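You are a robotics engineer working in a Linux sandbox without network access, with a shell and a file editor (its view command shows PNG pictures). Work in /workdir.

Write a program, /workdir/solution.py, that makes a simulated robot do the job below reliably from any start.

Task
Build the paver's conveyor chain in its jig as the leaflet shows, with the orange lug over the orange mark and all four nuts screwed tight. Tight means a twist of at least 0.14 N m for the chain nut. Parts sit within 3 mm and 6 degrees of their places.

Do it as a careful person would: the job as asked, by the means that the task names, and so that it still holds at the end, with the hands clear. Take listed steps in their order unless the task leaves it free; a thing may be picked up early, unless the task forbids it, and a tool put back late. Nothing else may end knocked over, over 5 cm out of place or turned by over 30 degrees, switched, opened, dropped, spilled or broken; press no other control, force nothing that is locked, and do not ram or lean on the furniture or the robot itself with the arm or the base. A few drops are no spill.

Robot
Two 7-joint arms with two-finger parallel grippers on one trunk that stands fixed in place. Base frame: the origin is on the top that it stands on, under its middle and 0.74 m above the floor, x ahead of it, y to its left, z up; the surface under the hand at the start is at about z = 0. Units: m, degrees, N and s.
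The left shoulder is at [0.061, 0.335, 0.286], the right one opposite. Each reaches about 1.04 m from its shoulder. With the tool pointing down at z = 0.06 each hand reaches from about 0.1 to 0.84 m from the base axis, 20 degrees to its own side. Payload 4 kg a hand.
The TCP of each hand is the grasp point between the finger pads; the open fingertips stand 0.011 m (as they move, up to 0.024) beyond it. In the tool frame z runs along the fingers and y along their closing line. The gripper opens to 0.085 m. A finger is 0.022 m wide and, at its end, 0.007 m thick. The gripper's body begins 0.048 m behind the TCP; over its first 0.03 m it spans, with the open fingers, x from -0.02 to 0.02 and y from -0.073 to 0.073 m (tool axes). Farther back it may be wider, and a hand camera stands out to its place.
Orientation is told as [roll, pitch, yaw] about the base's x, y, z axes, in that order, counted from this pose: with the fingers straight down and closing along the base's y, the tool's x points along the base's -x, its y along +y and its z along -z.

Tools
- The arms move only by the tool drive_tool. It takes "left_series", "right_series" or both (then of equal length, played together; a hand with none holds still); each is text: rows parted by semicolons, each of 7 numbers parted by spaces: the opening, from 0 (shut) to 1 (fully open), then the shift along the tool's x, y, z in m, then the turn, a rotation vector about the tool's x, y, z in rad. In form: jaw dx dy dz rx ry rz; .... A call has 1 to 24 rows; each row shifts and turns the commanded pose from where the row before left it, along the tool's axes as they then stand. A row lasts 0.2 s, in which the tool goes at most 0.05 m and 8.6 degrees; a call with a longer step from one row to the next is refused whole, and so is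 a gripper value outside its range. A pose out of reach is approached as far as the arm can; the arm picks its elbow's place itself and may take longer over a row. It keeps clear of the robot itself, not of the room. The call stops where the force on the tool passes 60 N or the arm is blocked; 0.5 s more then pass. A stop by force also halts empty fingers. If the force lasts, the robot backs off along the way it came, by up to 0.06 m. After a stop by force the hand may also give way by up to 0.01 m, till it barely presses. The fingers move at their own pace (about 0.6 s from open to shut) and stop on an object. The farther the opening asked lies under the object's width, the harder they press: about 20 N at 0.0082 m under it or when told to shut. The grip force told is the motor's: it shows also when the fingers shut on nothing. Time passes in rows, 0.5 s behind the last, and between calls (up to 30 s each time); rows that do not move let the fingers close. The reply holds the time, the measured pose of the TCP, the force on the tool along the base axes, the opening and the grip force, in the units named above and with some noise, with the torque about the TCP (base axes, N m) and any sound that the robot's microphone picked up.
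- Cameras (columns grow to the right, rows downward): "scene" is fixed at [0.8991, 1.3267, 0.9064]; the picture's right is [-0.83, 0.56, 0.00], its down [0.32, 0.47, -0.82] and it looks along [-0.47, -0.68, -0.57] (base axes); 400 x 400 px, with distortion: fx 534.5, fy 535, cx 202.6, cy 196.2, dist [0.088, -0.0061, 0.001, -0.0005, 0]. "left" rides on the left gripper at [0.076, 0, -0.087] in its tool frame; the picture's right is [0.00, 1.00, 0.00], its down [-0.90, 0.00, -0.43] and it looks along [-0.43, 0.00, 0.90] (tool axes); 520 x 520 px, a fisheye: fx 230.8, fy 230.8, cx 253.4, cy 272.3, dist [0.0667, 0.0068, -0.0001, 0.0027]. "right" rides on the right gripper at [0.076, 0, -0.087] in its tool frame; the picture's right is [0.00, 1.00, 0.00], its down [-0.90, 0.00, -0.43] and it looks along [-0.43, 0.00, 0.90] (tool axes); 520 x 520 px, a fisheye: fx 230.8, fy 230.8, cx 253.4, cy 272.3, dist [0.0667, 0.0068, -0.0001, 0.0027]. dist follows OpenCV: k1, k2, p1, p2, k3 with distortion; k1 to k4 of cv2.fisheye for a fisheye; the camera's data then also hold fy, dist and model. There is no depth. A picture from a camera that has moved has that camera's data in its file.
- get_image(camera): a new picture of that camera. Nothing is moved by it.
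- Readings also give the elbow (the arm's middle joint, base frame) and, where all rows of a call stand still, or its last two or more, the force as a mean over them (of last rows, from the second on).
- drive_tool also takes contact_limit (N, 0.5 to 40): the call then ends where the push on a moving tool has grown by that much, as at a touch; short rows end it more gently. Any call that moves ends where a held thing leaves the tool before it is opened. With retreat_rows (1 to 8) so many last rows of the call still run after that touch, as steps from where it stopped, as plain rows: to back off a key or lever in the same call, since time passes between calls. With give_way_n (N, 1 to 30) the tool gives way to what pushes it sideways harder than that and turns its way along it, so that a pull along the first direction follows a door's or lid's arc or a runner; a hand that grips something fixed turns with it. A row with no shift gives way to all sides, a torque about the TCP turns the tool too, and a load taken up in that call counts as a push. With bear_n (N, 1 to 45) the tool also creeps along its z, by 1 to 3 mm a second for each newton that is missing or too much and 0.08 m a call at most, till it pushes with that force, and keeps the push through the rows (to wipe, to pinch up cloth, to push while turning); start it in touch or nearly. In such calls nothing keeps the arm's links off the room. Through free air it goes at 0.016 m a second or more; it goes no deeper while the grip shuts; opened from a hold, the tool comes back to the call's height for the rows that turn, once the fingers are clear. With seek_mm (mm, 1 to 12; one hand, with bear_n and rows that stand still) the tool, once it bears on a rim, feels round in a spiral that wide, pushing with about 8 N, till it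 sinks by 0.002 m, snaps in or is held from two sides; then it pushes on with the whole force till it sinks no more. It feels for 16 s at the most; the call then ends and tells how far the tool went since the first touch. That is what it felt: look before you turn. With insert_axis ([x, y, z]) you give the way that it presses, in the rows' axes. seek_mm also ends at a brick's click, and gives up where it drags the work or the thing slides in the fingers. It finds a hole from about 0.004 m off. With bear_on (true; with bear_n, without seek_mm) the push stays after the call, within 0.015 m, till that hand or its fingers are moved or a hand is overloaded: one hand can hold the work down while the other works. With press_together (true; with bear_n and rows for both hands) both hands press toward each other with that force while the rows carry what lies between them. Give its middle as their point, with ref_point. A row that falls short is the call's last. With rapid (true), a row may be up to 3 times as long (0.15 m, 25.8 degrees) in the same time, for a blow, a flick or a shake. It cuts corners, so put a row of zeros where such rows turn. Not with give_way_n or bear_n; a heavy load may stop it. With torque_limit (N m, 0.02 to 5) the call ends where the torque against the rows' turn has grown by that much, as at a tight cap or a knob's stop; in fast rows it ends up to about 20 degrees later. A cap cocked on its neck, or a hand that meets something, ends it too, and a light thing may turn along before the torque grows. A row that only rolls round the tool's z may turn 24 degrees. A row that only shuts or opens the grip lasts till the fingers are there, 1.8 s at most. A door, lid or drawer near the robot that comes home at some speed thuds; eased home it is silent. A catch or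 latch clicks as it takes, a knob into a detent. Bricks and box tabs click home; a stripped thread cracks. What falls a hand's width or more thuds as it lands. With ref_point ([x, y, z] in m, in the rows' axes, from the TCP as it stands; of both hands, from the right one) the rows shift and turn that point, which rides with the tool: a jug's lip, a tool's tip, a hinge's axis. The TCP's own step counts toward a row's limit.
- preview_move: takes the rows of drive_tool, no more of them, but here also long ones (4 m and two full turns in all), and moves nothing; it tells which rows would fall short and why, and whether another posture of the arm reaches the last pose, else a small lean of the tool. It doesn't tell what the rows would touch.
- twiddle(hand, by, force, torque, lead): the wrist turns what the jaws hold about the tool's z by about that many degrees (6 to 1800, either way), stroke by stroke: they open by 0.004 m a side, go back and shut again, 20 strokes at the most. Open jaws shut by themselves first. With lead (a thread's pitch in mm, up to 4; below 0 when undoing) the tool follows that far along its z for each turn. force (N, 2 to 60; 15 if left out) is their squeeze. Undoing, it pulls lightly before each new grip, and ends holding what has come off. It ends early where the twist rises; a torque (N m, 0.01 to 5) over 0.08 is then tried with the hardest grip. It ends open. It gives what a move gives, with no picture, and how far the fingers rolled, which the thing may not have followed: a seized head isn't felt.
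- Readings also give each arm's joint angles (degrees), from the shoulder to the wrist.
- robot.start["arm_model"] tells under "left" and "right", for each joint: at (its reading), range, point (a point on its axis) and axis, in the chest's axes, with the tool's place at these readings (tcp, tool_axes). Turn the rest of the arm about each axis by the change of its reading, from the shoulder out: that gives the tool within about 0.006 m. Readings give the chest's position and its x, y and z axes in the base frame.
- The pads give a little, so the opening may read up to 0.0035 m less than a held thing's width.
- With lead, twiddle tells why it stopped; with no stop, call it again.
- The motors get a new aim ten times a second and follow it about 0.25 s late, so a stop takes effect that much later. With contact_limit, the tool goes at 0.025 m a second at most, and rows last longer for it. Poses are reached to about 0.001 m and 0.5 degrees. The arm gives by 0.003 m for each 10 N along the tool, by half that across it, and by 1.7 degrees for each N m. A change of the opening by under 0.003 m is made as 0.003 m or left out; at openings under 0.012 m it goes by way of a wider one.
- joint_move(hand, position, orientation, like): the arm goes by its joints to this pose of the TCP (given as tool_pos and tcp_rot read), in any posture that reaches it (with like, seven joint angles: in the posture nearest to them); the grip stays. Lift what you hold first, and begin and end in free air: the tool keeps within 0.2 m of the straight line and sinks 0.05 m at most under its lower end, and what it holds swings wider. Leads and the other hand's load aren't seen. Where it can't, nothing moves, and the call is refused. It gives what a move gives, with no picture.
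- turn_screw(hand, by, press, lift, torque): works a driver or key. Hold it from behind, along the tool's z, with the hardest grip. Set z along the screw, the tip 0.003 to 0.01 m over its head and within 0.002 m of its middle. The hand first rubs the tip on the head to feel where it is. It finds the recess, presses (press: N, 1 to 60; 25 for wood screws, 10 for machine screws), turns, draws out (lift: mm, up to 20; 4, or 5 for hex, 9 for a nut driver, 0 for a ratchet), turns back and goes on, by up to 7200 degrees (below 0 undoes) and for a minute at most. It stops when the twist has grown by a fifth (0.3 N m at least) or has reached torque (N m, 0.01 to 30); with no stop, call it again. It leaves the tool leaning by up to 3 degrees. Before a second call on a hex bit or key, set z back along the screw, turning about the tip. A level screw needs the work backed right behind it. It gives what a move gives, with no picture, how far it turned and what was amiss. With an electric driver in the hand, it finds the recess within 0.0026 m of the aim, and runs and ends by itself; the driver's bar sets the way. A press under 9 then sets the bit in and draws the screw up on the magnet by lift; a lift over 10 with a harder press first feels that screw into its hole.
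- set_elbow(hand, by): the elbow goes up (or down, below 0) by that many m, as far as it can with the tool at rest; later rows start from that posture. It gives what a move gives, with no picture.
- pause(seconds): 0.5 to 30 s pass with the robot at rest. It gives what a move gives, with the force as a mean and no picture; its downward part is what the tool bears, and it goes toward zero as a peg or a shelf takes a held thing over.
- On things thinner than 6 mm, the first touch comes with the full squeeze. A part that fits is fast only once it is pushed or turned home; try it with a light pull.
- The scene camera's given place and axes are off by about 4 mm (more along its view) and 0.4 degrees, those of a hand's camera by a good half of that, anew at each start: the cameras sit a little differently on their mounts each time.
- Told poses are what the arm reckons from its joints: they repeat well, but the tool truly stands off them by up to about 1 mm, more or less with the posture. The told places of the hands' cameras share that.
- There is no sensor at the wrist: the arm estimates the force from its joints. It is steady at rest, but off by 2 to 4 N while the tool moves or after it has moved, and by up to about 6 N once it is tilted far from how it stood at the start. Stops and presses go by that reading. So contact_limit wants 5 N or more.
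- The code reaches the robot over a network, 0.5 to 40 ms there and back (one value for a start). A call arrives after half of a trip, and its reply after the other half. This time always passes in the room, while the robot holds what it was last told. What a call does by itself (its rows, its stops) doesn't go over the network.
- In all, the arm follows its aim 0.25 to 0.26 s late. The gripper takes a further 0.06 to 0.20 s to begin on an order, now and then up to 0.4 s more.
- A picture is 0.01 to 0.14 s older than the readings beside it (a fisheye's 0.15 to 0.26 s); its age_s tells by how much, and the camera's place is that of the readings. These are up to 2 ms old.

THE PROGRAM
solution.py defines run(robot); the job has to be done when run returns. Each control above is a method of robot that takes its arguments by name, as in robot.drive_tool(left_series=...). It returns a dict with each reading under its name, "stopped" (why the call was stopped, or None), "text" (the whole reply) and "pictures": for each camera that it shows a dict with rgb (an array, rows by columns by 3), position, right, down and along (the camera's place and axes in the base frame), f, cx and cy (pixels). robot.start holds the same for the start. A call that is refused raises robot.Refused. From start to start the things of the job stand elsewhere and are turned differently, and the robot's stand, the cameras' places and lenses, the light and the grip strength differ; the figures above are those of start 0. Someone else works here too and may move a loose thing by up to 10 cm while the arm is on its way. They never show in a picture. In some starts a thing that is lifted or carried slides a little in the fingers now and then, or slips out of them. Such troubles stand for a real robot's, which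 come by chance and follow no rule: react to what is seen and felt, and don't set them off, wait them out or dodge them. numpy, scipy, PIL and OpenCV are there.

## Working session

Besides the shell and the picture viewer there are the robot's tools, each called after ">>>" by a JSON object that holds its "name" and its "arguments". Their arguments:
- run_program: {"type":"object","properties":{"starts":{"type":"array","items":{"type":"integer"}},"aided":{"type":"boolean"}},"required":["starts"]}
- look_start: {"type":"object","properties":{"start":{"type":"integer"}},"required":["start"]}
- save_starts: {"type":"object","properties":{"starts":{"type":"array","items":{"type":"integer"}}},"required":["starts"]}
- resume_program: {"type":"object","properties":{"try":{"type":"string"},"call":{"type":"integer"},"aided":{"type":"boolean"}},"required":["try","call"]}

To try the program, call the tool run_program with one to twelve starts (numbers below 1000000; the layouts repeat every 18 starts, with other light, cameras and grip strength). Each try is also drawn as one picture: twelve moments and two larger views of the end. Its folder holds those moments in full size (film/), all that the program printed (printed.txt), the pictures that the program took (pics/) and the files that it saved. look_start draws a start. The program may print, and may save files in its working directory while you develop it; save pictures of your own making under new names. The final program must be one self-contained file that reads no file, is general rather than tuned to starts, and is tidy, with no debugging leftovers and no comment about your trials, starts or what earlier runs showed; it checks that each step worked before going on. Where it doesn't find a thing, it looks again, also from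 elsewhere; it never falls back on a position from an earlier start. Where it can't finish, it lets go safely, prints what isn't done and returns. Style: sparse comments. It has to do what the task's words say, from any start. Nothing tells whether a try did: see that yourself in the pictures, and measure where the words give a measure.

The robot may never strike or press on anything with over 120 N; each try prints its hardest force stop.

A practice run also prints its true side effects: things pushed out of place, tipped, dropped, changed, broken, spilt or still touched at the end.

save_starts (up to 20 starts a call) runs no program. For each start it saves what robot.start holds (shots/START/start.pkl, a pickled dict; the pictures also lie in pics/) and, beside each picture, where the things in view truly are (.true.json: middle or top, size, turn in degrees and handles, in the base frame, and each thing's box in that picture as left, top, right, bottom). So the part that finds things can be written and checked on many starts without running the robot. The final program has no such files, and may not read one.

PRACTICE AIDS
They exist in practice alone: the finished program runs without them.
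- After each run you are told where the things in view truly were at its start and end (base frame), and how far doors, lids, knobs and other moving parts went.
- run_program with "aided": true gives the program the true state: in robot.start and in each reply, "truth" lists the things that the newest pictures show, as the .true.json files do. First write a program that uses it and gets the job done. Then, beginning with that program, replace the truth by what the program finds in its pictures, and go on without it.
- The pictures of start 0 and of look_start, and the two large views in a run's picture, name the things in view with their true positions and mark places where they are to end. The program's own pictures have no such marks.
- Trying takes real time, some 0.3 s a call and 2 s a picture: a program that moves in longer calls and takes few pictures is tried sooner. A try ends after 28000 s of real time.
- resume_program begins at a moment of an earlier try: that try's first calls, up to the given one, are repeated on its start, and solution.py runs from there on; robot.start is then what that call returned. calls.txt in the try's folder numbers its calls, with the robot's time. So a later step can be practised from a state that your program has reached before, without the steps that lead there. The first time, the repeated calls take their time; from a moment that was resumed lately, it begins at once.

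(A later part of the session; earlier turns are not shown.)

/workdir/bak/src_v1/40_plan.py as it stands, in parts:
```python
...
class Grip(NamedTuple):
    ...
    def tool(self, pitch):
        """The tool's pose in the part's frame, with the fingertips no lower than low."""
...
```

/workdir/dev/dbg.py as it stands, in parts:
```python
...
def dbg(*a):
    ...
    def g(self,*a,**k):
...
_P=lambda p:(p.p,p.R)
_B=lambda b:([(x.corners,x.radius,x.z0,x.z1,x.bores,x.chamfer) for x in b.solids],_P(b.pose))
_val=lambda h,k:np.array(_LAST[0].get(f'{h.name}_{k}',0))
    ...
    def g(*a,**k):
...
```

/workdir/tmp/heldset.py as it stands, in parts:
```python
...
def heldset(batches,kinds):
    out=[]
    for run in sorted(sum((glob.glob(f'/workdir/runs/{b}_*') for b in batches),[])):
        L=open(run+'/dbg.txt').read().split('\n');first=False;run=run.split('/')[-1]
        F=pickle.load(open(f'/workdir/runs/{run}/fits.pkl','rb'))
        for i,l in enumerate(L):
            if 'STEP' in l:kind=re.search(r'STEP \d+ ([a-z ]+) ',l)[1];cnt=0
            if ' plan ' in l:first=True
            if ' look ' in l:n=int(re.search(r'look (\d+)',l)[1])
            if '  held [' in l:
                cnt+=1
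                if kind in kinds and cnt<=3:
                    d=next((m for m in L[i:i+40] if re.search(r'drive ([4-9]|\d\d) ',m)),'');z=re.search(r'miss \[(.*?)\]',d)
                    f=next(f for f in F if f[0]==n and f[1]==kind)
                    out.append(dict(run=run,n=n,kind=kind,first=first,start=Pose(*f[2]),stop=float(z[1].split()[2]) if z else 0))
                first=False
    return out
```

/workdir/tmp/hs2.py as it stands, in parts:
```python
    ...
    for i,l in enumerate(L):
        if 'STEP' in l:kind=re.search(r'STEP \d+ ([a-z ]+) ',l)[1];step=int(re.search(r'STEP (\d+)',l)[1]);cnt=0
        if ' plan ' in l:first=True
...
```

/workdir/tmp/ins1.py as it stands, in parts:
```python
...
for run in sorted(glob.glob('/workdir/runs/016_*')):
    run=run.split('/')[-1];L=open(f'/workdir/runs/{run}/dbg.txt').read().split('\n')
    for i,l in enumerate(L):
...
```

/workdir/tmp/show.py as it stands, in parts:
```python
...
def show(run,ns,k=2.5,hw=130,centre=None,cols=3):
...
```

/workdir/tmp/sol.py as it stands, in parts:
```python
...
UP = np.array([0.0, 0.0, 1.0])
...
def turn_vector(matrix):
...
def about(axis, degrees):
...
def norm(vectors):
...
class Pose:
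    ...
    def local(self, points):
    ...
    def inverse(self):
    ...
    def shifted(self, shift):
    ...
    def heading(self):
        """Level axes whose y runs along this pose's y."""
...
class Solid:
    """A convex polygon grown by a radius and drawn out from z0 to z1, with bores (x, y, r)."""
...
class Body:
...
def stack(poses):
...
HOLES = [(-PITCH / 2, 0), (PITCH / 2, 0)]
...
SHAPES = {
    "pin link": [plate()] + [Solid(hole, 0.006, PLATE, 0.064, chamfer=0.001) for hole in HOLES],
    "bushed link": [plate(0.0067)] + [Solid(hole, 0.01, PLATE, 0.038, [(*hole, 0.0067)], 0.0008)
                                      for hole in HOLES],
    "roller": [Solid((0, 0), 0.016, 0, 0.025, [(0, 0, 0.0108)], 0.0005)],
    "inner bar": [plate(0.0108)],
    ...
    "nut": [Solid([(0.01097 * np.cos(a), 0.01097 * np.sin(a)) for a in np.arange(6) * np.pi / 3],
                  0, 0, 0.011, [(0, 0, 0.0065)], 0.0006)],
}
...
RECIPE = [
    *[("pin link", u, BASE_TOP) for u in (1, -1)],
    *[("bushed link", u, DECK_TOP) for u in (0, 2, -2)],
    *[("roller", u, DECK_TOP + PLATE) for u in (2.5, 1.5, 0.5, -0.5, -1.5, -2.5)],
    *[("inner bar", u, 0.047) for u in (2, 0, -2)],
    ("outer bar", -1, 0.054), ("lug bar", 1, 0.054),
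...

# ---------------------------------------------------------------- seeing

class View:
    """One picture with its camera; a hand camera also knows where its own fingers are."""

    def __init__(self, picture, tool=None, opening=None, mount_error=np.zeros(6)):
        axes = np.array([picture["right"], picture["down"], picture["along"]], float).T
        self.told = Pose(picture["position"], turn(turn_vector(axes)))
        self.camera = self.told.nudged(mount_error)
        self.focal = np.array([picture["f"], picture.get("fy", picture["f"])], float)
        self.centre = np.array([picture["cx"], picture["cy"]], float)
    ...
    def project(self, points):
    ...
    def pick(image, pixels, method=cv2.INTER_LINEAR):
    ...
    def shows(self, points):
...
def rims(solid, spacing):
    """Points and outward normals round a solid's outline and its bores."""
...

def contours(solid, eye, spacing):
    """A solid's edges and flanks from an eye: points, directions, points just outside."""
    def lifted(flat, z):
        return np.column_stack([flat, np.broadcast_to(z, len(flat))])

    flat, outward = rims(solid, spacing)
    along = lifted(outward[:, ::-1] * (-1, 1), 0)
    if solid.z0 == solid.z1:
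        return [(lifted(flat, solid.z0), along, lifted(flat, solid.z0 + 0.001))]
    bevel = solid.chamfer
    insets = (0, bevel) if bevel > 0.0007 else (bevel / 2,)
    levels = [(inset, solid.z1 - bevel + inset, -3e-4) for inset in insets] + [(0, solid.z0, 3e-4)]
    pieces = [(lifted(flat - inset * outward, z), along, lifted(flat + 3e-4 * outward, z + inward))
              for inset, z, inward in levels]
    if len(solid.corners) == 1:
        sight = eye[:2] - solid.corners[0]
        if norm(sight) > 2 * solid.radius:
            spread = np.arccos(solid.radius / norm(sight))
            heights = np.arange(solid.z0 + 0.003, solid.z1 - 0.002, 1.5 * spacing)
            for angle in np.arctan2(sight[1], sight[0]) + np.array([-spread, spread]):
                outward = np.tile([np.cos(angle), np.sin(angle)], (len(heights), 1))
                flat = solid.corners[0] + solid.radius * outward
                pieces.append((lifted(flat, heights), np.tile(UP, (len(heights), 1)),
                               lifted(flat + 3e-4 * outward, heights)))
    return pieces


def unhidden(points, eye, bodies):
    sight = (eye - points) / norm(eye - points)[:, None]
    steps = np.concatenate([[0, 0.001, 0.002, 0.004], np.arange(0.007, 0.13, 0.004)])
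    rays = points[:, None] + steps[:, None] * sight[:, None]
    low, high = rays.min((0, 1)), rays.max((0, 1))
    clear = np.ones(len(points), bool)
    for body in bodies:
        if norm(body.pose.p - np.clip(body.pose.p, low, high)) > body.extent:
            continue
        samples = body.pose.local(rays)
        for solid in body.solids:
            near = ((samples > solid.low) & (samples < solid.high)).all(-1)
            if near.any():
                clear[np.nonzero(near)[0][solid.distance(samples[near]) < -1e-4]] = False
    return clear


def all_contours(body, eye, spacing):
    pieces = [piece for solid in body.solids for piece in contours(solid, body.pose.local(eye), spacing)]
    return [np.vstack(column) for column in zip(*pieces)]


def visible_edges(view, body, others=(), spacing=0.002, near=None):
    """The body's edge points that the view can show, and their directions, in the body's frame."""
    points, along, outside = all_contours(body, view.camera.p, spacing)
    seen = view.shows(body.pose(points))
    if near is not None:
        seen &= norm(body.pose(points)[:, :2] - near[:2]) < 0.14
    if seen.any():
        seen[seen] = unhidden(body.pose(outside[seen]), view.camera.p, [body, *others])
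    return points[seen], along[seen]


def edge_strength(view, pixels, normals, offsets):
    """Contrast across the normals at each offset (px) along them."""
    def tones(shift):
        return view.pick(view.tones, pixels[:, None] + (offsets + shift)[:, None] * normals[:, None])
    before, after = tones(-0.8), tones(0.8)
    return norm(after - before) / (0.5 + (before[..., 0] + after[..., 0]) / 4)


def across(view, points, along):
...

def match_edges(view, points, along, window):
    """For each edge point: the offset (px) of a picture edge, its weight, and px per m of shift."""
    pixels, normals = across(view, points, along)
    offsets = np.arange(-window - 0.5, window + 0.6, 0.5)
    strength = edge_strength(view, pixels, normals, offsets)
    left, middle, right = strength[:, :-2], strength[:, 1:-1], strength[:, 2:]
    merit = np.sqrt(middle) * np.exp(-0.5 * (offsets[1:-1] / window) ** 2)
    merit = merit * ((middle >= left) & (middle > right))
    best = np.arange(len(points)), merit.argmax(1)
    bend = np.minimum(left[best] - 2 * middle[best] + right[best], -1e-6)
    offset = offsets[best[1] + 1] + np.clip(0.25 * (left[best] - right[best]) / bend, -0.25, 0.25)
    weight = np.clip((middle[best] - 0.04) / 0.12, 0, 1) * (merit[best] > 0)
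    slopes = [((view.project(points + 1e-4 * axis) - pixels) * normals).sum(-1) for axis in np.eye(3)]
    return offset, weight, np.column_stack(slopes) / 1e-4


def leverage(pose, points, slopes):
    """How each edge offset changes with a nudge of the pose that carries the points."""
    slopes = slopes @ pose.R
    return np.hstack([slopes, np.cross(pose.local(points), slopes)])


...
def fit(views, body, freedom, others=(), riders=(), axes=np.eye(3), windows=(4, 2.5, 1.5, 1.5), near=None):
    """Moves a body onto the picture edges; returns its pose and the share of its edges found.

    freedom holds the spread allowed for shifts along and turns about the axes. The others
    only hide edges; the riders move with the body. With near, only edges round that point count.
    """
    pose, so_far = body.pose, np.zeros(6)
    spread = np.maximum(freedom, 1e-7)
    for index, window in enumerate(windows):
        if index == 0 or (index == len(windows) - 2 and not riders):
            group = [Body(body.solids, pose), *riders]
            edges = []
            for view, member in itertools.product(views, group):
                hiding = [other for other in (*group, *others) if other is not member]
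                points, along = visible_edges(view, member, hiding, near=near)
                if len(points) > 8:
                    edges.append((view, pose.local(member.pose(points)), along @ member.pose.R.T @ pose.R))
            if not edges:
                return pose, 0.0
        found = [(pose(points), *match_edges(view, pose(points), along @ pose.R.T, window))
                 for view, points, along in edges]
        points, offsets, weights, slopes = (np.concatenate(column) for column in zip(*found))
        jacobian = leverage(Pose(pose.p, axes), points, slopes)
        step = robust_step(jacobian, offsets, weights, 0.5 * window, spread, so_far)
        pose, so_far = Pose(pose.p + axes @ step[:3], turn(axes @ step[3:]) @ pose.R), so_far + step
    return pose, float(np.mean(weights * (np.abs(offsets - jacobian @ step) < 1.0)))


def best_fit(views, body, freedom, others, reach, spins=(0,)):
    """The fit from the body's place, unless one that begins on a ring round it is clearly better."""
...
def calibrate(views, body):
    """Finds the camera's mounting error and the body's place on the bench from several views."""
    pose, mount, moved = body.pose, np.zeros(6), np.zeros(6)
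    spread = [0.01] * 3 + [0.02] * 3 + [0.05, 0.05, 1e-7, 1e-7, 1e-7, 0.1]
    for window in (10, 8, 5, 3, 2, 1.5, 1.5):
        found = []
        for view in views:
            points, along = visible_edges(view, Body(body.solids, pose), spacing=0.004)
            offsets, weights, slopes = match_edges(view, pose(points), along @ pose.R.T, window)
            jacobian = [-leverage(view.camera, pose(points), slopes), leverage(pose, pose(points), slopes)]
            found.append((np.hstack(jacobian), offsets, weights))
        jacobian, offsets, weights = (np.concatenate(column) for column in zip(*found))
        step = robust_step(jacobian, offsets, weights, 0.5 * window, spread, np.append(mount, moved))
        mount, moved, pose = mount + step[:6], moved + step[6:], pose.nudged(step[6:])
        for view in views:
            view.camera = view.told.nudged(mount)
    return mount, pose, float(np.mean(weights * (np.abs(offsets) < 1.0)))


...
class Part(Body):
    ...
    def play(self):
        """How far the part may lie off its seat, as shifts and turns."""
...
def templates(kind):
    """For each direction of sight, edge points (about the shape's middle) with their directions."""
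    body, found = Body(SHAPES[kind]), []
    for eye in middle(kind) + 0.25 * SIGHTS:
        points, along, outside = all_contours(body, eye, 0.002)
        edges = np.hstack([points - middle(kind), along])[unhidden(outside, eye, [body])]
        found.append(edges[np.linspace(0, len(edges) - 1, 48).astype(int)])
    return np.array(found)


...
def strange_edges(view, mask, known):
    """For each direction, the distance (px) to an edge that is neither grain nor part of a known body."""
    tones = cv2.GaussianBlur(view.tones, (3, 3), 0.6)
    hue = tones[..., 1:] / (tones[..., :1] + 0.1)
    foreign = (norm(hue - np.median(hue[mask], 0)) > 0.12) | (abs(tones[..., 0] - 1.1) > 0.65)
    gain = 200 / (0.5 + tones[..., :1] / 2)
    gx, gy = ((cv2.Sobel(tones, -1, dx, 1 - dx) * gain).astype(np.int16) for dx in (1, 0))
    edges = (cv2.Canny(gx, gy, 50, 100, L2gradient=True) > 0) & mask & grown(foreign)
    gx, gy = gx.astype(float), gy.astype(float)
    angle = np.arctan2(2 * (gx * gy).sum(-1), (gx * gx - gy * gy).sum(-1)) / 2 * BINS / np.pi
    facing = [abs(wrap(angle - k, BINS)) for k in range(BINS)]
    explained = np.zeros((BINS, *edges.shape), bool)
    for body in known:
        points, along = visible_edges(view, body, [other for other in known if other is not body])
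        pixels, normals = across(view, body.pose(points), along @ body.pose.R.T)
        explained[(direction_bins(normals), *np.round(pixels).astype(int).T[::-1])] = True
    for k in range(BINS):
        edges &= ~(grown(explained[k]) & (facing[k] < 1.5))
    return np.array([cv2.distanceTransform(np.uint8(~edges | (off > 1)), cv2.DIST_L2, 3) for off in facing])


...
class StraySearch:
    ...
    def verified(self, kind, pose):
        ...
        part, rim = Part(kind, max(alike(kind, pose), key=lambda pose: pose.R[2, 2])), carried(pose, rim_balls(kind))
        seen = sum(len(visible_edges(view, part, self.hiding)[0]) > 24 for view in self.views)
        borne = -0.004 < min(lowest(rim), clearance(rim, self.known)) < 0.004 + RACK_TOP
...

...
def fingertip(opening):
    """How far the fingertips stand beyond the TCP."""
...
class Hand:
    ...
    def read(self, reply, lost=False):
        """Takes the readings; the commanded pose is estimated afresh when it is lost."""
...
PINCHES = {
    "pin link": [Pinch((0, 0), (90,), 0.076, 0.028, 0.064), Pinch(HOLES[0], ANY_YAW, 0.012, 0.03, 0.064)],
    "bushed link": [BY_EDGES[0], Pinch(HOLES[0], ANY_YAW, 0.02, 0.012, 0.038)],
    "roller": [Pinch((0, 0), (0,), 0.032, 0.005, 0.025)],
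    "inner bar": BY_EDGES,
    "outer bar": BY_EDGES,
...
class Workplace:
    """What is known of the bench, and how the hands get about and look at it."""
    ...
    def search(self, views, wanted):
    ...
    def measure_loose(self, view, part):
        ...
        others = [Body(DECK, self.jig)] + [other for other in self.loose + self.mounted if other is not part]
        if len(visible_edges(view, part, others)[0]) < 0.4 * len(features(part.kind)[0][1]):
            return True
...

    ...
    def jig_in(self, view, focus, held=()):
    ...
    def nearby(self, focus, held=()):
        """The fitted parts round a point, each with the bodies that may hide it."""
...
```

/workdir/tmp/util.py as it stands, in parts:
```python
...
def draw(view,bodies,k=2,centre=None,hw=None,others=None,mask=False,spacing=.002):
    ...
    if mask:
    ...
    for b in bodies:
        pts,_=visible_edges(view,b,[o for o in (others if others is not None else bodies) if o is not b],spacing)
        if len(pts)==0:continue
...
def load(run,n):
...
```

View /workdir/tmp/a.png

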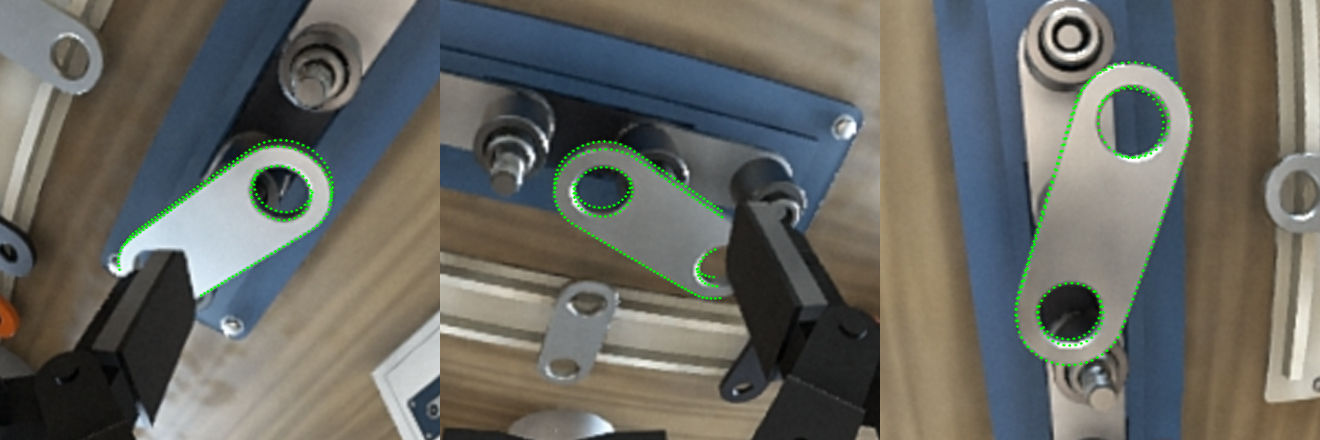

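```bash
cd /workdir && mkdir -p bak/src_v3 && cp src/*.py bak/src_v3/ && cat src/[0-9]*.py > tmp/sol_v3.py && python - <<'E'
def sub(f,a,b):
    s=open(f).read();assert s.count(a)==1,(f,a,s.count(a));open(f,'w').write(s.replace(a,b))
def between(f,a,b,new):
    s=open(f).read();i=s.index(a);j=s.index(b,i);open(f,'w').write(s[:i]+new+s[j:])
V='src/20_vision.py'
between(V,'def contours(','def unhidden(','''def contours(solid, eye, spacing):
    """A solid's edges and flanks from an eye: point, direction, half the bevel, and a point just outside."""
    def edge(flat, outward, z, along, inward, bevel=0.0):
        point, outward = np.insert(flat, 2, z, axis=1), np.insert(outward, 2, 0, axis=1)
        half = bevel / 2 * (inward * UP + outward)
        return np.stack(np.broadcast_arrays(point + half - bevel * outward, along, half,
                                            point + half + (3e-4 - bevel / 2) * outward + 3e-4 * inward * UP), 1)

    flat, outward = rims(solid, spacing)
    along = np.insert(outward[:, ::-1] * (-1, 1), 2, 0, axis=1)
    if solid.z0 == solid.z1:
        return edge(flat, 0 * outward, solid.z0, along, 3)
    pieces = [edge(flat, outward, solid.z1, along, -1, solid.bevel),
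              edge(flat, outward, solid.z0, along, 1, solid.bevel * (solid.z0 == 0))]
    sight = eye[:2] - solid.corners[0]
    if len(solid.corners) == 1 and norm(sight) > 2 * solid.radius:
        spread = np.arccos(solid.radius / norm(sight))
        heights = np.arange(solid.z0 + 0.003, solid.z1 - 0.002, 1.5 * spacing)
        for angle in np.arctan2(sight[1], sight[0]) + np.array([-spread, spread]):
            outward = np.tile([np.cos(angle), np.sin(angle)], (len(heights), 1))
            pieces.append(edge(solid.corners[0] + solid.radius * outward, outward, heights, UP, 0))
    return np.vstack(pieces)


''')
between(V,'def all_contours(','def edge_strength(','''def all_contours(body, eye, spacing):
    edges = np.vstack([contours(solid, body.pose.local(eye), spacing) for solid in body.solids])
    return placed(body.pose, edges[:, :3]), body.pose(edges[:, 3])


def placed(pose, edges):
    return edges @ pose.R.T + np.outer((1, 0, 0), pose.p)


def visible_edges(view, body, others=(), spacing=0.002, near=None):
    """The body's edges that the view can show."""
    edges, outside = all_contours(body, view.camera.p, spacing)
    seen = view.shows(edges[:, 0])
    if near is not None:
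        seen &= norm(edges[:, 0, :2] - near[:2]) < 0.14
    if seen.any():
        seen[seen] = unhidden(outside[seen], view.camera.p, [body, *others])
    return edges[seen]


''')
between(V,'def match_edges(','def leverage(','''def match_edges(view, edges, window):
    """For each edge point: the offset (px) of a picture edge, its weight, and px per m of shift.

    Either side of a bevel may show as the edge, so the offset is taken from the nearer one.
    """
    points, along, half = edges.transpose(1, 0, 2)
    pixels, normals = across(view, points, along)
    slopes = 1e4 * np.column_stack([((view.project(points + 1e-4 * axis) - pixels) * normals).sum(-1)
                                    for axis in np.eye(3)])
    sides = abs((slopes * half).sum(-1))
    offsets = np.arange(-window - 2, window + 2.1, 0.5)
    strength = edge_strength(view, pixels, normals, offsets)
    left, middle, right = strength[:, :-2], strength[:, 1:-1], strength[:, 2:]
    away = (abs(offsets[1:-1]) - sides[:, None]) / window
    merit = np.sqrt(middle) * np.exp(-0.5 * away ** 2) * ((middle >= left) & (middle > right) & (away <= 1))
    best = np.arange(len(points)), merit.argmax(1)
    bend = np.minimum(left[best] - 2 * middle[best] + right[best], -1e-6)
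    offset = offsets[best[1] + 1] + np.clip(0.25 * (left[best] - right[best]) / bend, -0.25, 0.25)
    weight = np.clip((middle[best] - 0.04) / 0.12, 0, 1) * (merit[best] > 0)
    return offset - sides * np.tanh(offset * sides / BLUR ** 2), weight, slopes


''')
sub(V,'''class View:''','''BLUR = 0.7


class View:''')
sub(V,'''# ---------------------------------------------------------------- seeing

''','''# ---------------------------------------------------------------- seeing

''')
between(V,'''            edges = []
''','''        jacobian = leverage(Pose(pose.p, axes)''','''            seen = [(view, visible_edges(view, member, [other for other in (*group, *others) if other is not member],
                                         near=near)) for view, member in itertools.product(views, group)]
            seen = [(view, placed(pose.inverse(), edges)) for view, edges in seen if len(edges) > 8]
            if not seen:
                return pose, 0.0
        found = [(pose(edges[:, 0]), *match_edges(view, placed(pose, edges), window)) for view, edges in seen]
        points, offsets, weights, slopes = (np.concatenate(column) for column in zip(*found))
''')
between(V,'''            points, along = visible_edges(view, Body(body.solids, pose), spacing=0.004)''','''            found.append((np.hstack(jacobian)''','''            edges = visible_edges(view, Body(body.solids, pose), spacing=0.004)
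            offsets, weights, slopes = match_edges(view, edges, window)
            jacobian = [-leverage(view.camera, edges[:, 0], slopes), leverage(pose, edges[:, 0], slopes)]
''')
S='src/27_stray.py'
sub(S,'''        points, along, outside = all_contours(body, eye, 0.002)
        edges = np.hstack([points - middle(kind), along])[unhidden(outside, eye, [body])]
''','''        edges, outside = all_contours(body, eye, 0.002)
        edges = np.hstack([edges[:, 0] - middle(kind), edges[:, 1]])[unhidden(outside, eye, [body])]
''')
sub(S,'''        points, along = visible_edges(view, body, [other for other in known if other is not body])
        pixels, normals = across(view, body.pose(points), along @ body.pose.R.T)
''','''        points, along, _ = visible_edges(view, body, [other for other in known if other is not body]).transpose(1, 0, 2)
        pixels, normals = across(view, points, along)
''')
sub(S,'len(visible_edges(view, part, self.hiding)[0])','len(visible_edges(view, part, self.hiding))')
sub('src/50_job.py','len(visible_edges(view, part, others)[0])','len(visible_edges(view, part, others))')
sub('tmp/util.py','''        pts,_=visible_edges(view,b,[o for o in (others if others is not None else bodies) if o is not b],spacing)''','''        pts=b.pose.local(visible_edges(view,b,[o for o in (others if others is not None else bodies) if o is not b],spacing)[:,0])''')
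E
sed -i 's/chamfer/bevel/g' src/*.py; sed -i 's/x\.chamfer/x.bevel/' dev/dbg.py; cat src/[0-9]*.py > tmp/sol.py
cat > tmp/bev.py <<'E'
from heldset import *
import sol
kind=sys.argv[1];H=[h for h in heldset(['016','017','018'],[kind]) if h['first']][::int(sys.argv[2])]
for h in H:h['v']=load(h['run'],h['n'])
for bevel,blur in eval(sys.argv[3]):
    sol.BLUR=blur;R=[]
    for s in SHAPES[kind]:
        if len(s.corners)!=2:s.bevel=bevel/1e3
    for h in H:
        v=h['v'];spin={'roller':0,'nut':.1,'pin link':.1}.get(kind,.02)
        a,s=fit([v],Part(kind,h['start']),(.003,.001,.0005,.005,.02,spin),axes=v.tool.heading,windows=(8,4,2,1.5,1.5))
        b,t=fit([v],Part(kind,a),(.005,.001,.005,.005,.1,spin),axes=v.tool.heading,windows=(2,1.5,1.5,1.5,1.5))
        o,w,_=match_edges(v,visible_edges(v,Part(kind,a)),1.5)
        R.append([s,np.sum(w*(abs(o)<.5))/len(w),*((a.p-h['start'].p)@v.tool.heading*1e3),*((b.p-h['start'].p)@v.tool.heading*1e3)[[0,2]]])
    R=np.array(R);print(kind,bevel,blur,len(R),'median',np.median(R,0),'z free iqr',np.subtract(*np.percentile(R[:,-1],[75,25])).round(2),'low support',np.sort(R[:,0])[:4],flush=True)
E
cd tmp; python bev.py roller 2 "[(.5,.7),(.8,.7),(1,.7),(1.2,.7),(.8,1),(1,1),(.8,.5)]" > o1.txt & python bev.py nut 1 "[(.6,.7),(.8,.7),(1,.7),(1.2,.7),(1.5,.7),(1,1)]"; python bev.py "bushed link" 1 "[(.5,.7),(.8,.7),(1,.7)]";python bev.py "pin link" 1 "[(.5,.7),(1,.7),(1.5,.7)]"; wait; cat o1.txt
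```

```text
nut 0.6 0.7 63 median [ 0.93  0.69  0.13  0.01 -0.05  0.88 -0.91] z free iqr 1.3 low support [0.67 0.68 0.75 0.79]
nut 0.8 0.7 63 median [ 0.94  0.81 -0.01  0.12 -0.03  0.39 -0.39] z free iqr 1.03 low support [0.63 0.8  0.81 0.84]
nut 1 0.7 63 median [ 0.95  0.81 -0.1  -0.07 -0.   -0.11  0.21] z free iqr 0.7 low support [0.66 0.79 0.8  0.8 ]
nut 1.2 0.7 63 median [ 0.91  0.74 -0.15  0.01 -0.03 -0.09 -0.33] z free iqr 1.29 low support [0.51 0.64 0.64 0.74]
nut 1.5 0.7 63 median [ 0.86  0.66 -0.22  0.01 -0.01 -0.71  0.37] z free iqr 2.18 low support [0.57 0.57 0.64 0.65]
nut 1 1 63 median [ 0.93  0.79 -0.12 -0.03  0.02 -0.38  0.55] z free iqr 0.82 low support [0.69 0.79 0.81 0.81]
bushed link 0.5 0.7 56 median [0.82 0.63 0.14 0.46 0.17 0.15 0.28] z free iqr 0.34 low support [0.68 0.68 0.69 0.71]
bushed link 0.8 0.7 56 median [0.82 0.62 0.06 0.46 0.08 0.09 0.09] z free iqr 0.44 low support [0.69 0.73 0.73 0.74]
bushed link 1 0.7 56 median [0.82 0.61 0.05 0.47 0.12 0.09 0.19] z free iqr 0.54 low support [0.71 0.73 0.74 0.74]
pin link 0.5 0.7 38 median [ 0.87  0.68  0.29  0.5  -0.51  0.4  -0.71] z free iqr 0.39 low support [0.71 0.71 0.75 0.78]
pin link 1 0.7 38 median [ 0.87  0.67  0.19  0.51 -0.34  0.14 -0.3 ] z free iqr 0.63 low support [0.74 0.75 0.76 0.77]
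pin link 1.5 0.7 38 median [ 0.89  0.69  0.07  0.47 -0.25  0.12 -0.32] z free iqr 0.38 low support [0.76 0.77 0.78 0.79]
roller 0.5 0.7 54 median [0.9  0.73 0.7  0.24 0.15 0.52 0.46] z free iqr 0.49 low support [0.66 0.71 0.78 0.78]
roller 0.8 0.7 54 median [0.9  0.74 0.44 0.13 0.22 0.27 0.56] z free iqr 0.63 low support [0.49 0.66 0.71 0.72]
roller 1 0.7 54 median [0.87 0.67 0.27 0.06 0.1  0.03 0.52] z free iqr 0.92 low support [0.48 0.61 0.64 0.72]
roller 1.2 0.7 54 median [ 0.9   0.7   0.09  0.13 -0.01 -0.   -0.23] z free iqr 0.74 low support [0.59 0.62 0.69 0.75]
roller 0.8 1 54 median [0.89 0.73 0.38 0.14 0.38 0.02 1.05] z free iqr 0.42 low support [0.49 0.65 0.7  0.71]
roller 1 1 54 median [0.86 0.7  0.27 0.09 0.19 0.01 0.89] z free iqr 0.87 low support [0.47 0.62 0.66 0.68]
roller 0.8 0.5 54 median [0.89 0.72 0.47 0.14 0.17 0.35 0.53] z free iqr 0.6 low support [0.51 0.66 0.68 0.76]
```

```bash
cd /workdir/tmp; cat > prof.py <<'E'
from heldset import *
# mean edge strength across the top face, at the two sides (where height errors do not matter)
ims=[]
for kind,z,rs in(('roller',.025,(.008,.018)),('bushed link',.038,(.004,.012))):
    H=[h for h in heldset(['016','017','018'],[kind]) if h['first']][::2];r=np.arange(*rs,.0001);P=[];I=[]
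    for h in H:
        v=load(h['run'],h['n'])
        a,s=fit([v],Part(kind,h['start']),(.003,.001,.0005,.005,.02,0),axes=v.tool.heading,windows=(8,4,2,1.5,1.5))
        if s<.8:continue
        cs=[a((0,0,z))] if kind=='roller' else [min((a((*q,z)) for q in HOLES),key=lambda c:norm(c-v.camera.p))]
        for c in cs:
          for ang in(60,-60,75,-75,90,-90):
            d=v.tool.heading@about('z',ang)[:,0];p=c+r[:,None]*d
            if v.shows(p).all():
                t=View.pick(v.tones,v.project(p),cv2.INTER_CUBIC)[:,0];g=abs(np.gradient(t));P.append(g/g.max())
    m=np.mean(P,0);print(kind,len(P));print(' '.join('%.1f:%d'%(x*1e3,y*100) for x,y in list(zip(r,m))[::2]))
E
python prof.py
```

```text
roller 14
8.0:2 8.2:2 8.4:2 8.6:3 8.8:6 9.0:10 9.2:11 9.4:13 9.6:14 9.8:10 10.0:8 10.2:10 10.4:14 10.6:26 10.8:48 11.0:60 11.2:74 11.4:88 11.6:79 11.8:61 12.0:48 12.2:25 12.4:11 12.6:9 12.8:5 13.0:4 13.2:3 13.4:2 13.6:2 13.8:3 14.0:4 14.2:6 14.4:11 14.6:23 14.8:37 15.0:49 15.2:59 15.4:60 15.6:62 15.8:55 16.0:37 16.2:24 16.4:15 16.6:8 16.8:7 17.0:9 17.2:12 17.4:14 17.6:19 17.8:20
bushed link 92
4.0:5 4.2:6 4.4:7 4.6:8 4.8:9 5.0:11 5.2:15 5.4:20 5.6:25 5.8:38 6.0:53 6.2:61 6.4:56 6.6:53 6.8:57 7.0:53 7.2:40 7.4:20 7.6:12 7.8:10 8.0:10 8.2:13 8.4:19 8.6:26 8.8:34 9.0:30 9.2:21 9.4:24 9.6:27 9.8:24 10.0:18 10.2:14 10.4:13 10.6:11 10.8:10 11.0:10 11.2:11 11.4:12 11.6:13 11.8:16
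```

```bash
cd /workdir/tmp; cat > bev2.py <<'E'
from heldset import *
import sol
kind=sys.argv[1];H=[h for h in heldset(['016','017','018'],[kind]) if h['first']][::int(sys.argv[2])]
for h in H:h['v']=load(h['run'],h['n'])
c0=sol.contours
def make(o,b,ob):
    def contours(solid,eye,spacing):
        if not solid.bevel:return c0(solid,eye,spacing)
        n=len(rims(solid,spacing)[0]);m=len(rims(Solid(solid.corners,solid.radius,0,1),spacing)[0]);out=[]
        for x in(o,b,ob):solid.bevel=x/1e3;out.append(c0(solid,eye,spacing))
        E=out[0];E[m:n]=out[1][m:n];E[n:2*n]=out[2][n:2*n];return E
    return contours
for o,b,ob in eval(sys.argv[3]):
    sol.contours=make(o,b,ob);R=[]
    for h in H:
        v=h['v'];spin={'roller':0,'nut':.1,'pin link':.1}.get(kind,.02)
        a,s=fit([v],Part(kind,h['start']),(.003,.001,.0005,.005,.02,spin),axes=v.tool.heading,windows=(8,4,2,1.5,1.5))
        b_,t=fit([v],Part(kind,a),(.005,.001,.005,.005,.1,spin),axes=v.tool.heading,windows=(2,1.5,1.5,1.5,1.5))
        of,w,_=match_edges(v,visible_edges(v,Part(kind,a)),1.5)
        R.append([s,np.sum(w*(abs(of)<.5))/len(w),*((a.p-h['start'].p)@v.tool.heading*1e3),*((b_.p-h['start'].p)@v.tool.heading*1e3)[[0,2]]])
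    R=np.array(R);print(kind,o,b,ob,len(R),'median',np.median(R,0),'iqr',np.subtract(*np.percentile(R[:,-1],[75,25])).round(2),'low',np.sort(R[:,0])[:4],flush=True)
E
python bev2.py roller 2 "[(.8,1.2,.8),(.5,1.2,.5),(1,1.2,1),(.8,1.5,.8),(1,1.5,1)]" > o1.txt & python bev2.py roller 2 "[(1.2,.8,1.2),(1.2,.5,1.2),(1,.5,1),(1.2,1.5,1.2),(1.5,1.2,1.5)]"; wait; cat o1.txt
```

```text
roller 1.2 0.8 1.2 54 median [ 0.89  0.71  0.07  0.19  0.17 -0.33  0.66] iqr 0.71 low [0.61 0.77 0.77 0.78]
roller 1.2 0.5 1.2 54 median [ 0.89  0.69  0.06  0.11  0.36 -1.09  2.08] iqr 0.58 low [0.56 0.77 0.78 0.78]
roller 1 0.5 1 54 median [ 0.93  0.7   0.22  0.12  0.52 -0.76  1.88] iqr 0.52 low [0.63 0.71 0.78 0.78]
roller 1.2 1.5 1.2 54 median [ 0.85  0.65  0.    0.15 -0.04  0.21 -0.59] iqr 1.12 low [0.41 0.52 0.62 0.72]
roller 1.5 1.2 1.5 54 median [ 0.86  0.67 -0.13  0.08  0.09 -0.37  0.32] iqr 1.35 low [0.58 0.64 0.74 0.76]
roller 0.8 1.2 0.8 54 median [0.89 0.66 0.49 0.17 0.06 0.44 0.2 ] iqr 0.54 low [0.46 0.68 0.73 0.77]
roller 0.5 1.2 0.5 54 median [ 0.9   0.65  0.84  0.14 -0.16  1.03 -0.58] iqr 0.5 low [0.37 0.46 0.72 0.8 ]
roller 1 1.2 1 54 median [0.85 0.66 0.27 0.08 0.05 0.05 0.38] iqr 1.1 low [0.52 0.57 0.59 0.69]
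roller 0.8 1.5 0.8 54 median [0.83 0.62 0.4  0.2  0.13 0.22 0.58] iqr 0.49 low [0.47 0.69 0.69 0.7 ]
roller 1 1.5 1 54 median [0.8  0.57 0.2  0.17 0.1  0.04 0.77] iqr 2.1 low [0.55 0.68 0.68 0.69]
```

```bash
cd /workdir/tmp; cat > mh.py <<'E'
from heldset import *
import sol
kinds=sys.argv[1].split(',');H=[h for h in heldset(['014','016','017','018'],kinds) if h['first']]
if len(sys.argv)>2:SHAPES[kinds[0]][0].bevel=float(sys.argv[2])/1e3
G=[]
for h in H:
    v=load(h['run'],h['n']);kind=h['kind'];axes=v.tool.heading;spin={'roller':0,'nut':.1,'pin link':.1}.get(kind,.02)
    a,s=fit([v],Part(kind,h['start']),(.003,.001,.0005,.005,.02,spin),axes=axes,windows=(8,4,2,1.5,1.5))
    pivot=v.tool@Pose((fingertip(PINCHES[kind][0].width)-.004)*UP);C=[]
    for x,z,pitch in itertools.product((-.005,.005),(0,.005),(-7,7)):
        st=pivot@Pose((x,0,z),about('y',pitch))@pivot.inverse()@h['start']
        C.append(fit([v],Part(kind,st),(.01,.001,.005,.005,.3,spin),axes=axes,windows=(12,8,4,2,1.5,1.5)))
    st=h['start'].shifted(.004*v.tool.R[:,2]);c,u=fit([v],Part(kind,st),(.003,.001,.002,.005,.03,spin),axes=axes,windows=(8,4,2,1.5,1.5))
    b,t=max(C,key=lambda f:f[1]);rel=lambda p:np.round([*((p.p-h['start'].p)@axes*1e3)[[0,2]],np.degrees(turn_vector(p.R@h['start'].R.T)@axes)[1]],1)
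    G.append(t-s)
    if max(t,u)-s>.08:print(h['run'][-2:],h['n'],kind,'%.2f'%s,rel(a),'multi %.2f'%t,rel(b),'slid %.2f'%u,rel(c),'stop',h['stop'],flush=True)
print(len(H),np.percentile(G,[50,90,97]))
E
python mh.py roller 0.8 > o1.txt & python mh.py roller 1.2; wait; echo; cat o1.txt
```

```text
36 42 roller 0.86 [-2.2  0.1  1.1] multi 0.94 [-2.2 -0.   0.2] slid 0.95 [-1.7 -0.9  0.3] stop 0.05
36 45 roller 0.80 [-2.1 -0.1  1.2] multi 0.96 [-2.2 -0.3  0.4] slid 0.99 [-1.8 -0.8  0.4] stop 0.34
36 48 roller 0.82 [-1.6  0.   1.1] multi 0.94 [-4.6  4.7  3.1] slid 0.90 [-1.1 -0.9  0.1] stop 2.35
36 51 roller 0.84 [-1.5  0.1  1.5] multi 0.94 [-1.6 -0.3  0.1] slid 0.96 [-1.  -1.  -0.2] stop 0.33
37 61 roller 0.81 [-0.9 -0.2  0.4] multi 0.93 [ 1.3 -3.8  0.3] slid 0.93 [ 1.  -3.4  0. ] stop 3.7
38 48 roller 0.64 [ 0.5  0.2 -0.5] multi 0.91 [-3.3 -0.4  8.6] slid 0.87 [-1.1 -0.9 -0.3] stop 0.11
39 50 roller 0.49 [1.7 0.1 0.3] multi 0.92 [-6.5  4.6  3.1] slid 0.86 [-0.5 -0.6  0.5] stop 0.18
40 41 roller 0.87 [-1.2  0.1  1.2] multi 0.95 [-4.7  4.  10.3] slid 0.93 [-0.7 -0.7  0.7] stop 0.07
42 64 roller 0.73 [ 0.9  0.2 -0.9] multi 0.86 [-2.4  5.8  2.7] slid 0.71 [ 3.4 -4.1 -1.7] stop 0.78
43 50 roller 0.66 [ 1.6  0.1 -0.5] multi 0.85 [ 2.4 -0.9  0.7] slid 0.54 [ 2.2 -3.2  0.3] stop -0.04
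45 93 roller 0.62 [1.3 0.1 0.1] multi 0.81 [-6.7  4.5  3.2] slid 0.74 [ 1.6 -3.8  3. ] stop -0.17
47 95 roller 0.88 [-0.6 -0.  -0.1] multi 1.00 [-3.2  4.1  2.7] slid 0.88 [-0.  -1.  -0.4] stop 0.63
47 103 roller 0.63 [ 1.9  0.2 -1.1] multi 0.83 [ 2.5 -0.3  0.6] slid 0.51 [ 1.3 -3.2  2.3] stop -0.11
49 77 roller 0.86 [ 1.8 -0.  -0.1] multi 0.94 [ 1.4 -1.2  6.7] slid 0.89 [ 2.4 -0.9 -0.3] stop -0.05
52 56 roller 0.59 [ 3.4  0.1 -0.8] multi 0.89 [2.4 2.4 0.7] slid 0.38 [ 2.2 -3.7 -0.1] stop 1.15
52 65 roller 0.83 [-2.3 -0.1  0.4] multi 0.91 [-2.5 -0.1  1. ] slid 0.90 [-1.9 -0.6  1. ] stop -0.2
53 55 roller 0.69 [-2.1  0.2  2.5] multi 0.94 [-2.3 -0.4  0.5] slid 0.91 [-1.5 -1.5  0.6] stop 0.28
53 79 roller 0.62 [-2.4 -0.1  0.3] multi 0.95 [-3.3 -3.7  4.2] slid 0.66 [-3.6 -1.4  4.1] stop 0.45
54 56 roller 0.75 [-1.9 -0.3  0.9] multi 0.91 [-5.1  3.8  7.9] slid 0.95 [-1.3 -1.2  0.5] stop 0.19
56 53 roller 0.85 [ 0.9 -0.1 -0.1] multi 0.94 [0.7 0.1 0.7] slid 0.89 [ 1.4 -0.8  0.1] stop 0.4
60 50 roller 0.85 [-1.5  0.1  0.8] multi 0.93 [-4.   4.2  4.8] slid 0.88 [-1.1 -0.4 -0.3] stop -0.17
61 52 roller 0.79 [-1.9 -0.1  1.3] multi 0.92 [-5.6  3.5 12.1] slid 0.90 [-1.3 -1.3  0.7] stop 0.37
61 55 roller 0.78 [-2.  -0.1  1.3] multi 0.96 [-4.9  4.   5. ] slid 0.94 [-1.6 -1.   0.5] stop 0.63
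61 61 roller 0.82 [-1.9 -0.   1.9] multi 0.93 [-5.8  3.5 12.7] slid 0.92 [-1.3 -1.2  0.3] stop 0.21
63 51 roller 0.75 [ 1.2 -0.  -0.1] multi 0.85 [-2.3  0.8 16.6] slid 0.71 [ 1.8 -0.7 -1.1] stop -0.33
63 54 roller 0.82 [ 0.1 -0.   0.3] multi 0.90 [ 2.3 -4.   0. ] slid 0.91 [ 2.3 -4.  -0.1] stop 0.03
63 71 roller 0.81 [ 2.3 -0.1 -0.3] multi 0.90 [ 1.7 -0.9  6.7] slid 0.79 [ 2.8 -0.7 -0.8] stop 0.3
162 [0.03 0.11 0.21]

39 47 roller 0.85 [0.3 0.1 0.1] multi 0.97 [-0.  -0.1  2.5] slid 0.75 [ 2.8 -3.8  1.8] stop 0.21
39 50 roller 0.53 [0.3 0.1 0.6] multi 0.92 [-5.7  5.  -0. ] slid 0.87 [ 1.7 -3.   2.5] stop 0.18
42 58 roller 0.65 [ 3.3  0.  -0.8] multi 0.80 [ 3.1  0.9 -0.1] slid 0.49 [ 1.2 -0.6  0. ] stop 0.4
45 77 roller 0.80 [ 1.3  0.1 -0.4] multi 0.88 [0.4 1.4 1.5] slid 0.66 [ 4.2 -7.4  2.3] stop 0.62
45 93 roller 0.60 [ 1.4  0.2 -0.7] multi 0.82 [-5.   3.8  0.8] slid 0.71 [ 1.7 -3.4  2.6] stop -0.17
46 81 roller 0.79 [ 0.8 -0.  -0.2] multi 0.99 [ 1.1 -1.2  2.8] slid 0.70 [ 2.  -1.7 -0.3] stop -0.43
47 103 roller 0.44 [ 0.2 -0.2  1.5] multi 0.80 [ 1.8  1.2 -0.2] slid 0.46 [ 2.9 -6.5  3.8] stop -0.11
49 74 roller 0.78 [ 1.8  0.1 -0.7] multi 0.86 [1.6 0.1 2. ] slid 0.60 [ 4.7 -6.6  2.1] stop -0.12
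52 50 roller 0.71 [ 3.9  0.1 -0.8] multi 0.92 [ 3.1  1.7 -0. ] slid 0.41 [ 1.6 -2.5 -1.5] stop 0.7
52 53 roller 0.60 [ 3.3  0.1 -0.4] multi 0.90 [ 3.4  1.1 -0.1] slid 0.40 [ 1.  -1.2 -2. ] stop 0.62
52 56 roller 0.49 [2.8 0.1 0.6] multi 0.85 [ 3.6  1.5 -0.3] slid 0.36 [ 2.5 -3.3 -1.3] stop 1.15
52 65 roller 0.84 [-2.1  0.1  0.4] multi 0.94 [ 0.  -3.9  3.3] slid 0.94 [ 0.2 -4.   2.8] stop -0.2
53 72 roller 0.84 [-3.4 -0.   1.4] multi 0.92 [-2.4 -1.8 -0.8] slid 0.89 [-2.2 -2.2 -0.5] stop 1.96
53 79 roller 0.66 [-3.4 -0.   0.9] multi 0.97 [-4.8 -1.3  2.4] slid 0.89 [-4.6 -1.4  4.6] stop 0.45
58 50 roller 0.83 [2.3 0.3 0.2] multi 0.91 [1.6 1.  1.5] slid 0.46 [ 0.8 -1.9 -0.1] stop 0.1
58 56 roller 0.84 [ 2.8  0.3 -0.4] multi 0.94 [2.3 0.6 2.1] slid 0.41 [ 2.5 -2.6 -1.5] stop -0.2
63 54 roller 0.80 [ 0.5 -0.4  0.2] multi 0.91 [ 2.  -2.8  2.1] slid 0.89 [ 2.2 -3.1 -0.6] stop 0.03
63 57 roller 0.72 [-0.1 -0.4  0.1] multi 0.86 [ 1.7 -3.5  1.7] slid 0.83 [ 2.2 -4.1 -1.2] stop -0.01
63 74 roller 0.56 [-0.1 -0.   0.8] multi 0.87 [ 0.9 -3.6  3.8] slid 0.85 [ 0.8 -3.2  2.9] stop 20.47
162 [0.01 0.08 0.3 ]
```

```bash
cd /workdir/tmp; python mh.py nut 1.0 > o1.txt & python mh.py "pin link,bushed link"; wait; echo; cat o1.txt
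```

```text
37 34 pin link 0.62 [-3.  -1.8  1.1] multi 0.87 [-1.6 -4.8  0.1] slid 0.87 [-0.7 -6.4 -1. ] stop -0.13
140 [0.01 0.03 0.04]

40 89 nut 0.57 [-1.4 -0.  -0.3] multi 0.92 [  7.7  -8.2 -25.3] slid 0.83 [ 0.7 -4.9  1.9] stop 4.07
44 82 nut 0.42 [-1.6 -0.  -0. ] multi 0.92 [-3.5  0.3 -6.6] slid 0.79 [-2.1 -2.4 -1.2] stop 3.77
44 87 nut 0.42 [-1.6 -0.  -0.1] multi 0.91 [-3.8  0.4 -7.1] slid 0.83 [-0.9 -3.6  0.5] stop -0.14
52 84 nut 0.79 [-0.9 -0.   0.2] multi 0.88 [-0.6 -1.  -0.4] slid 0.75 [ 0.5 -3.9 -1.4] stop 3.5
52 87 nut 0.80 [-1.3 -0.   0.2] multi 0.98 [-4.2  3.5 -4.7] slid 0.86 [ 0.3 -2.6 -0.1] stop 4.25
52 93 nut 0.66 [-2.3  0.  -0.1] multi 1.00 [-4.1  1.1  1.8] slid 0.93 [-1.8 -2.1  0.1] stop 3.96
102 [-0.    0.05  0.33]
```

```bash
cd /workdir; python - <<'E'
def sub(f,a,b):
    s=open(f).read();assert s.count(a)==1,(f,a,s.count(a));open(f,'w').write(s.replace(a,b))
sub('src/15_parts.py','[(0, 0, 0.0108)], 0.0005)','[(0, 0, 0.0108)], 0.0008)')
sub('src/15_parts.py','[(0, 0, 0.0065)], 0.0006)','[(0, 0, 0.0065)], 0.001)')
sub('src/15_parts.py','PLATE, 0.064, bevel=0.001)','PLATE, 0.064, bevel=0.0013)')
E
cat src/[0-9]*.py > tmp/sol.py; cat > tmp/ins2.py <<'E'
from util import *
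import re,glob,collections
S=collections.defaultdict(list)
for run in sorted(sum((glob.glob(f'/workdir/runs/{b}*') for b in sys.argv[1:]),[])):
    run=run.split('/')[-1];L=open(f'/workdir/runs/{run}/dbg.txt').read().split('\n');cnt=collections.Counter()
    for i,l in enumerate(L):
        if 'STEP' in l:step=int(re.search(r'STEP (\d+)',l)[1])
        if (l.endswith(' inspect') or 'HUNT' in l) and (step>4 or 'HUNT' in l):
            cnt[step]+=1
            if cnt[step]>2:continue
            ns=[]
            for m in L[i+1:i+14]:
                g=re.search(r'look (\d+)',m)
                if g:ns.append(int(g[1]))
                if ' fit ' in m or 'stray' in m:break
            if len(ns)<2:continue
            vs=[load(run,n) for n in ns];v=vs[-1];w=Workplace.__new__(Workplace);w.jig,w.loose,w.mounted=v.jig,v.loose,v.mounted
            focus=v.tool.p
            if not w.nearby(focus):continue
            try:
                for x in vs:x.camera=w.jig@w.jig_in(x,focus).inverse()@x.camera
            except Trouble:continue
            for part,others in w.nearby(focus):
                k=w.mounted.index(part);_,u,z=RECIPE[k]
                if any(abs(a-u)<=1 and b>z for _,a,b in RECIPE[:len(w.mounted)]):continue
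                b,sb=best_fit(vs,part,part.play(),others,.0015)
                S[part.kind].append((round(sb,2),run[-2:],ns[0],k))
for k in S:print(k,len(S[k]),'median',np.median([s[0] for s in S[k]]),sorted(S[k])[:7])
E
cd tmp; python ins2.py 018 017 > o1.txt & python ins2.py 016; wait; cat o1.txt
```

```text
pin link 2 median 0.735 [(0.61, '45', 32, 0), (0.86, '50', 50, 0)]
roller 10 median 0.865 [(0.81, '45', 103, 8), (0.84, '45', 99, 7), (0.84, '45', 99, 8), (0.85, '45', 103, 7), (0.85, '47', 106, 6), (0.88, '45', 99, 9), (0.88, '45', 103, 9)]
inner bar 6 median 0.89 [(0.6, '45', 134, 11), (0.61, '45', 131, 11), (0.87, '48', 106, 11), (0.91, '47', 123, 12), (0.92, '47', 123, 11), (0.93, '47', 126, 11)]
outer bar 4 median 0.73 [(0.62, '45', 153, 14), (0.72, '47', 163, 14), (0.74, '45', 145, 14), (0.84, '48', 125, 14)]
nut 9 median 0.56 [(0.5, '49', 116, 18), (0.56, '45', 145, 16), (0.56, '45', 153, 17), (0.56, '45', 159, 17), (0.56, '45', 159, 18), (0.59, '45', 159, 16), (0.59, '47', 163, 17)]
bushed link 6 median 0.885 [(0.84, '49', 70, 2), (0.86, '47', 85, 4), (0.88, '47', 60, 2), (0.89, '48', 80, 4), (0.89, '49', 70, 4), (0.9, '48', 76, 4)]
lug bar 1 median 0.73 [(0.73, '47', 151, 15)]
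bushed link 3 median 0.88 [(0.84, '56', 60, 4), (0.88, '56', 56, 4), (0.9, '53', 62, 2)]
roller 14 median 0.94 [(0.29, '58', 82, 10), (0.3, '63', 89, 10), (0.38, '58', 76, 10), (0.46, '59', 76, 9), (0.81, '59', 76, 8), (0.9, '53', 85, 7), (0.94, '58', 76, 9)]
outer bar 1 median 0.82 [(0.82, '55', 93, 14)]
nut 1 median 0.86 [(0.86, '55', 93, 16)]
inner bar 5 median 0.62 [(0.2, '58', 275, 13), (0.22, '58', 272, 13), (0.62, '58', 272, 12), (0.62, '58', 275, 12), (0.83, '56', 89, 11)]
```

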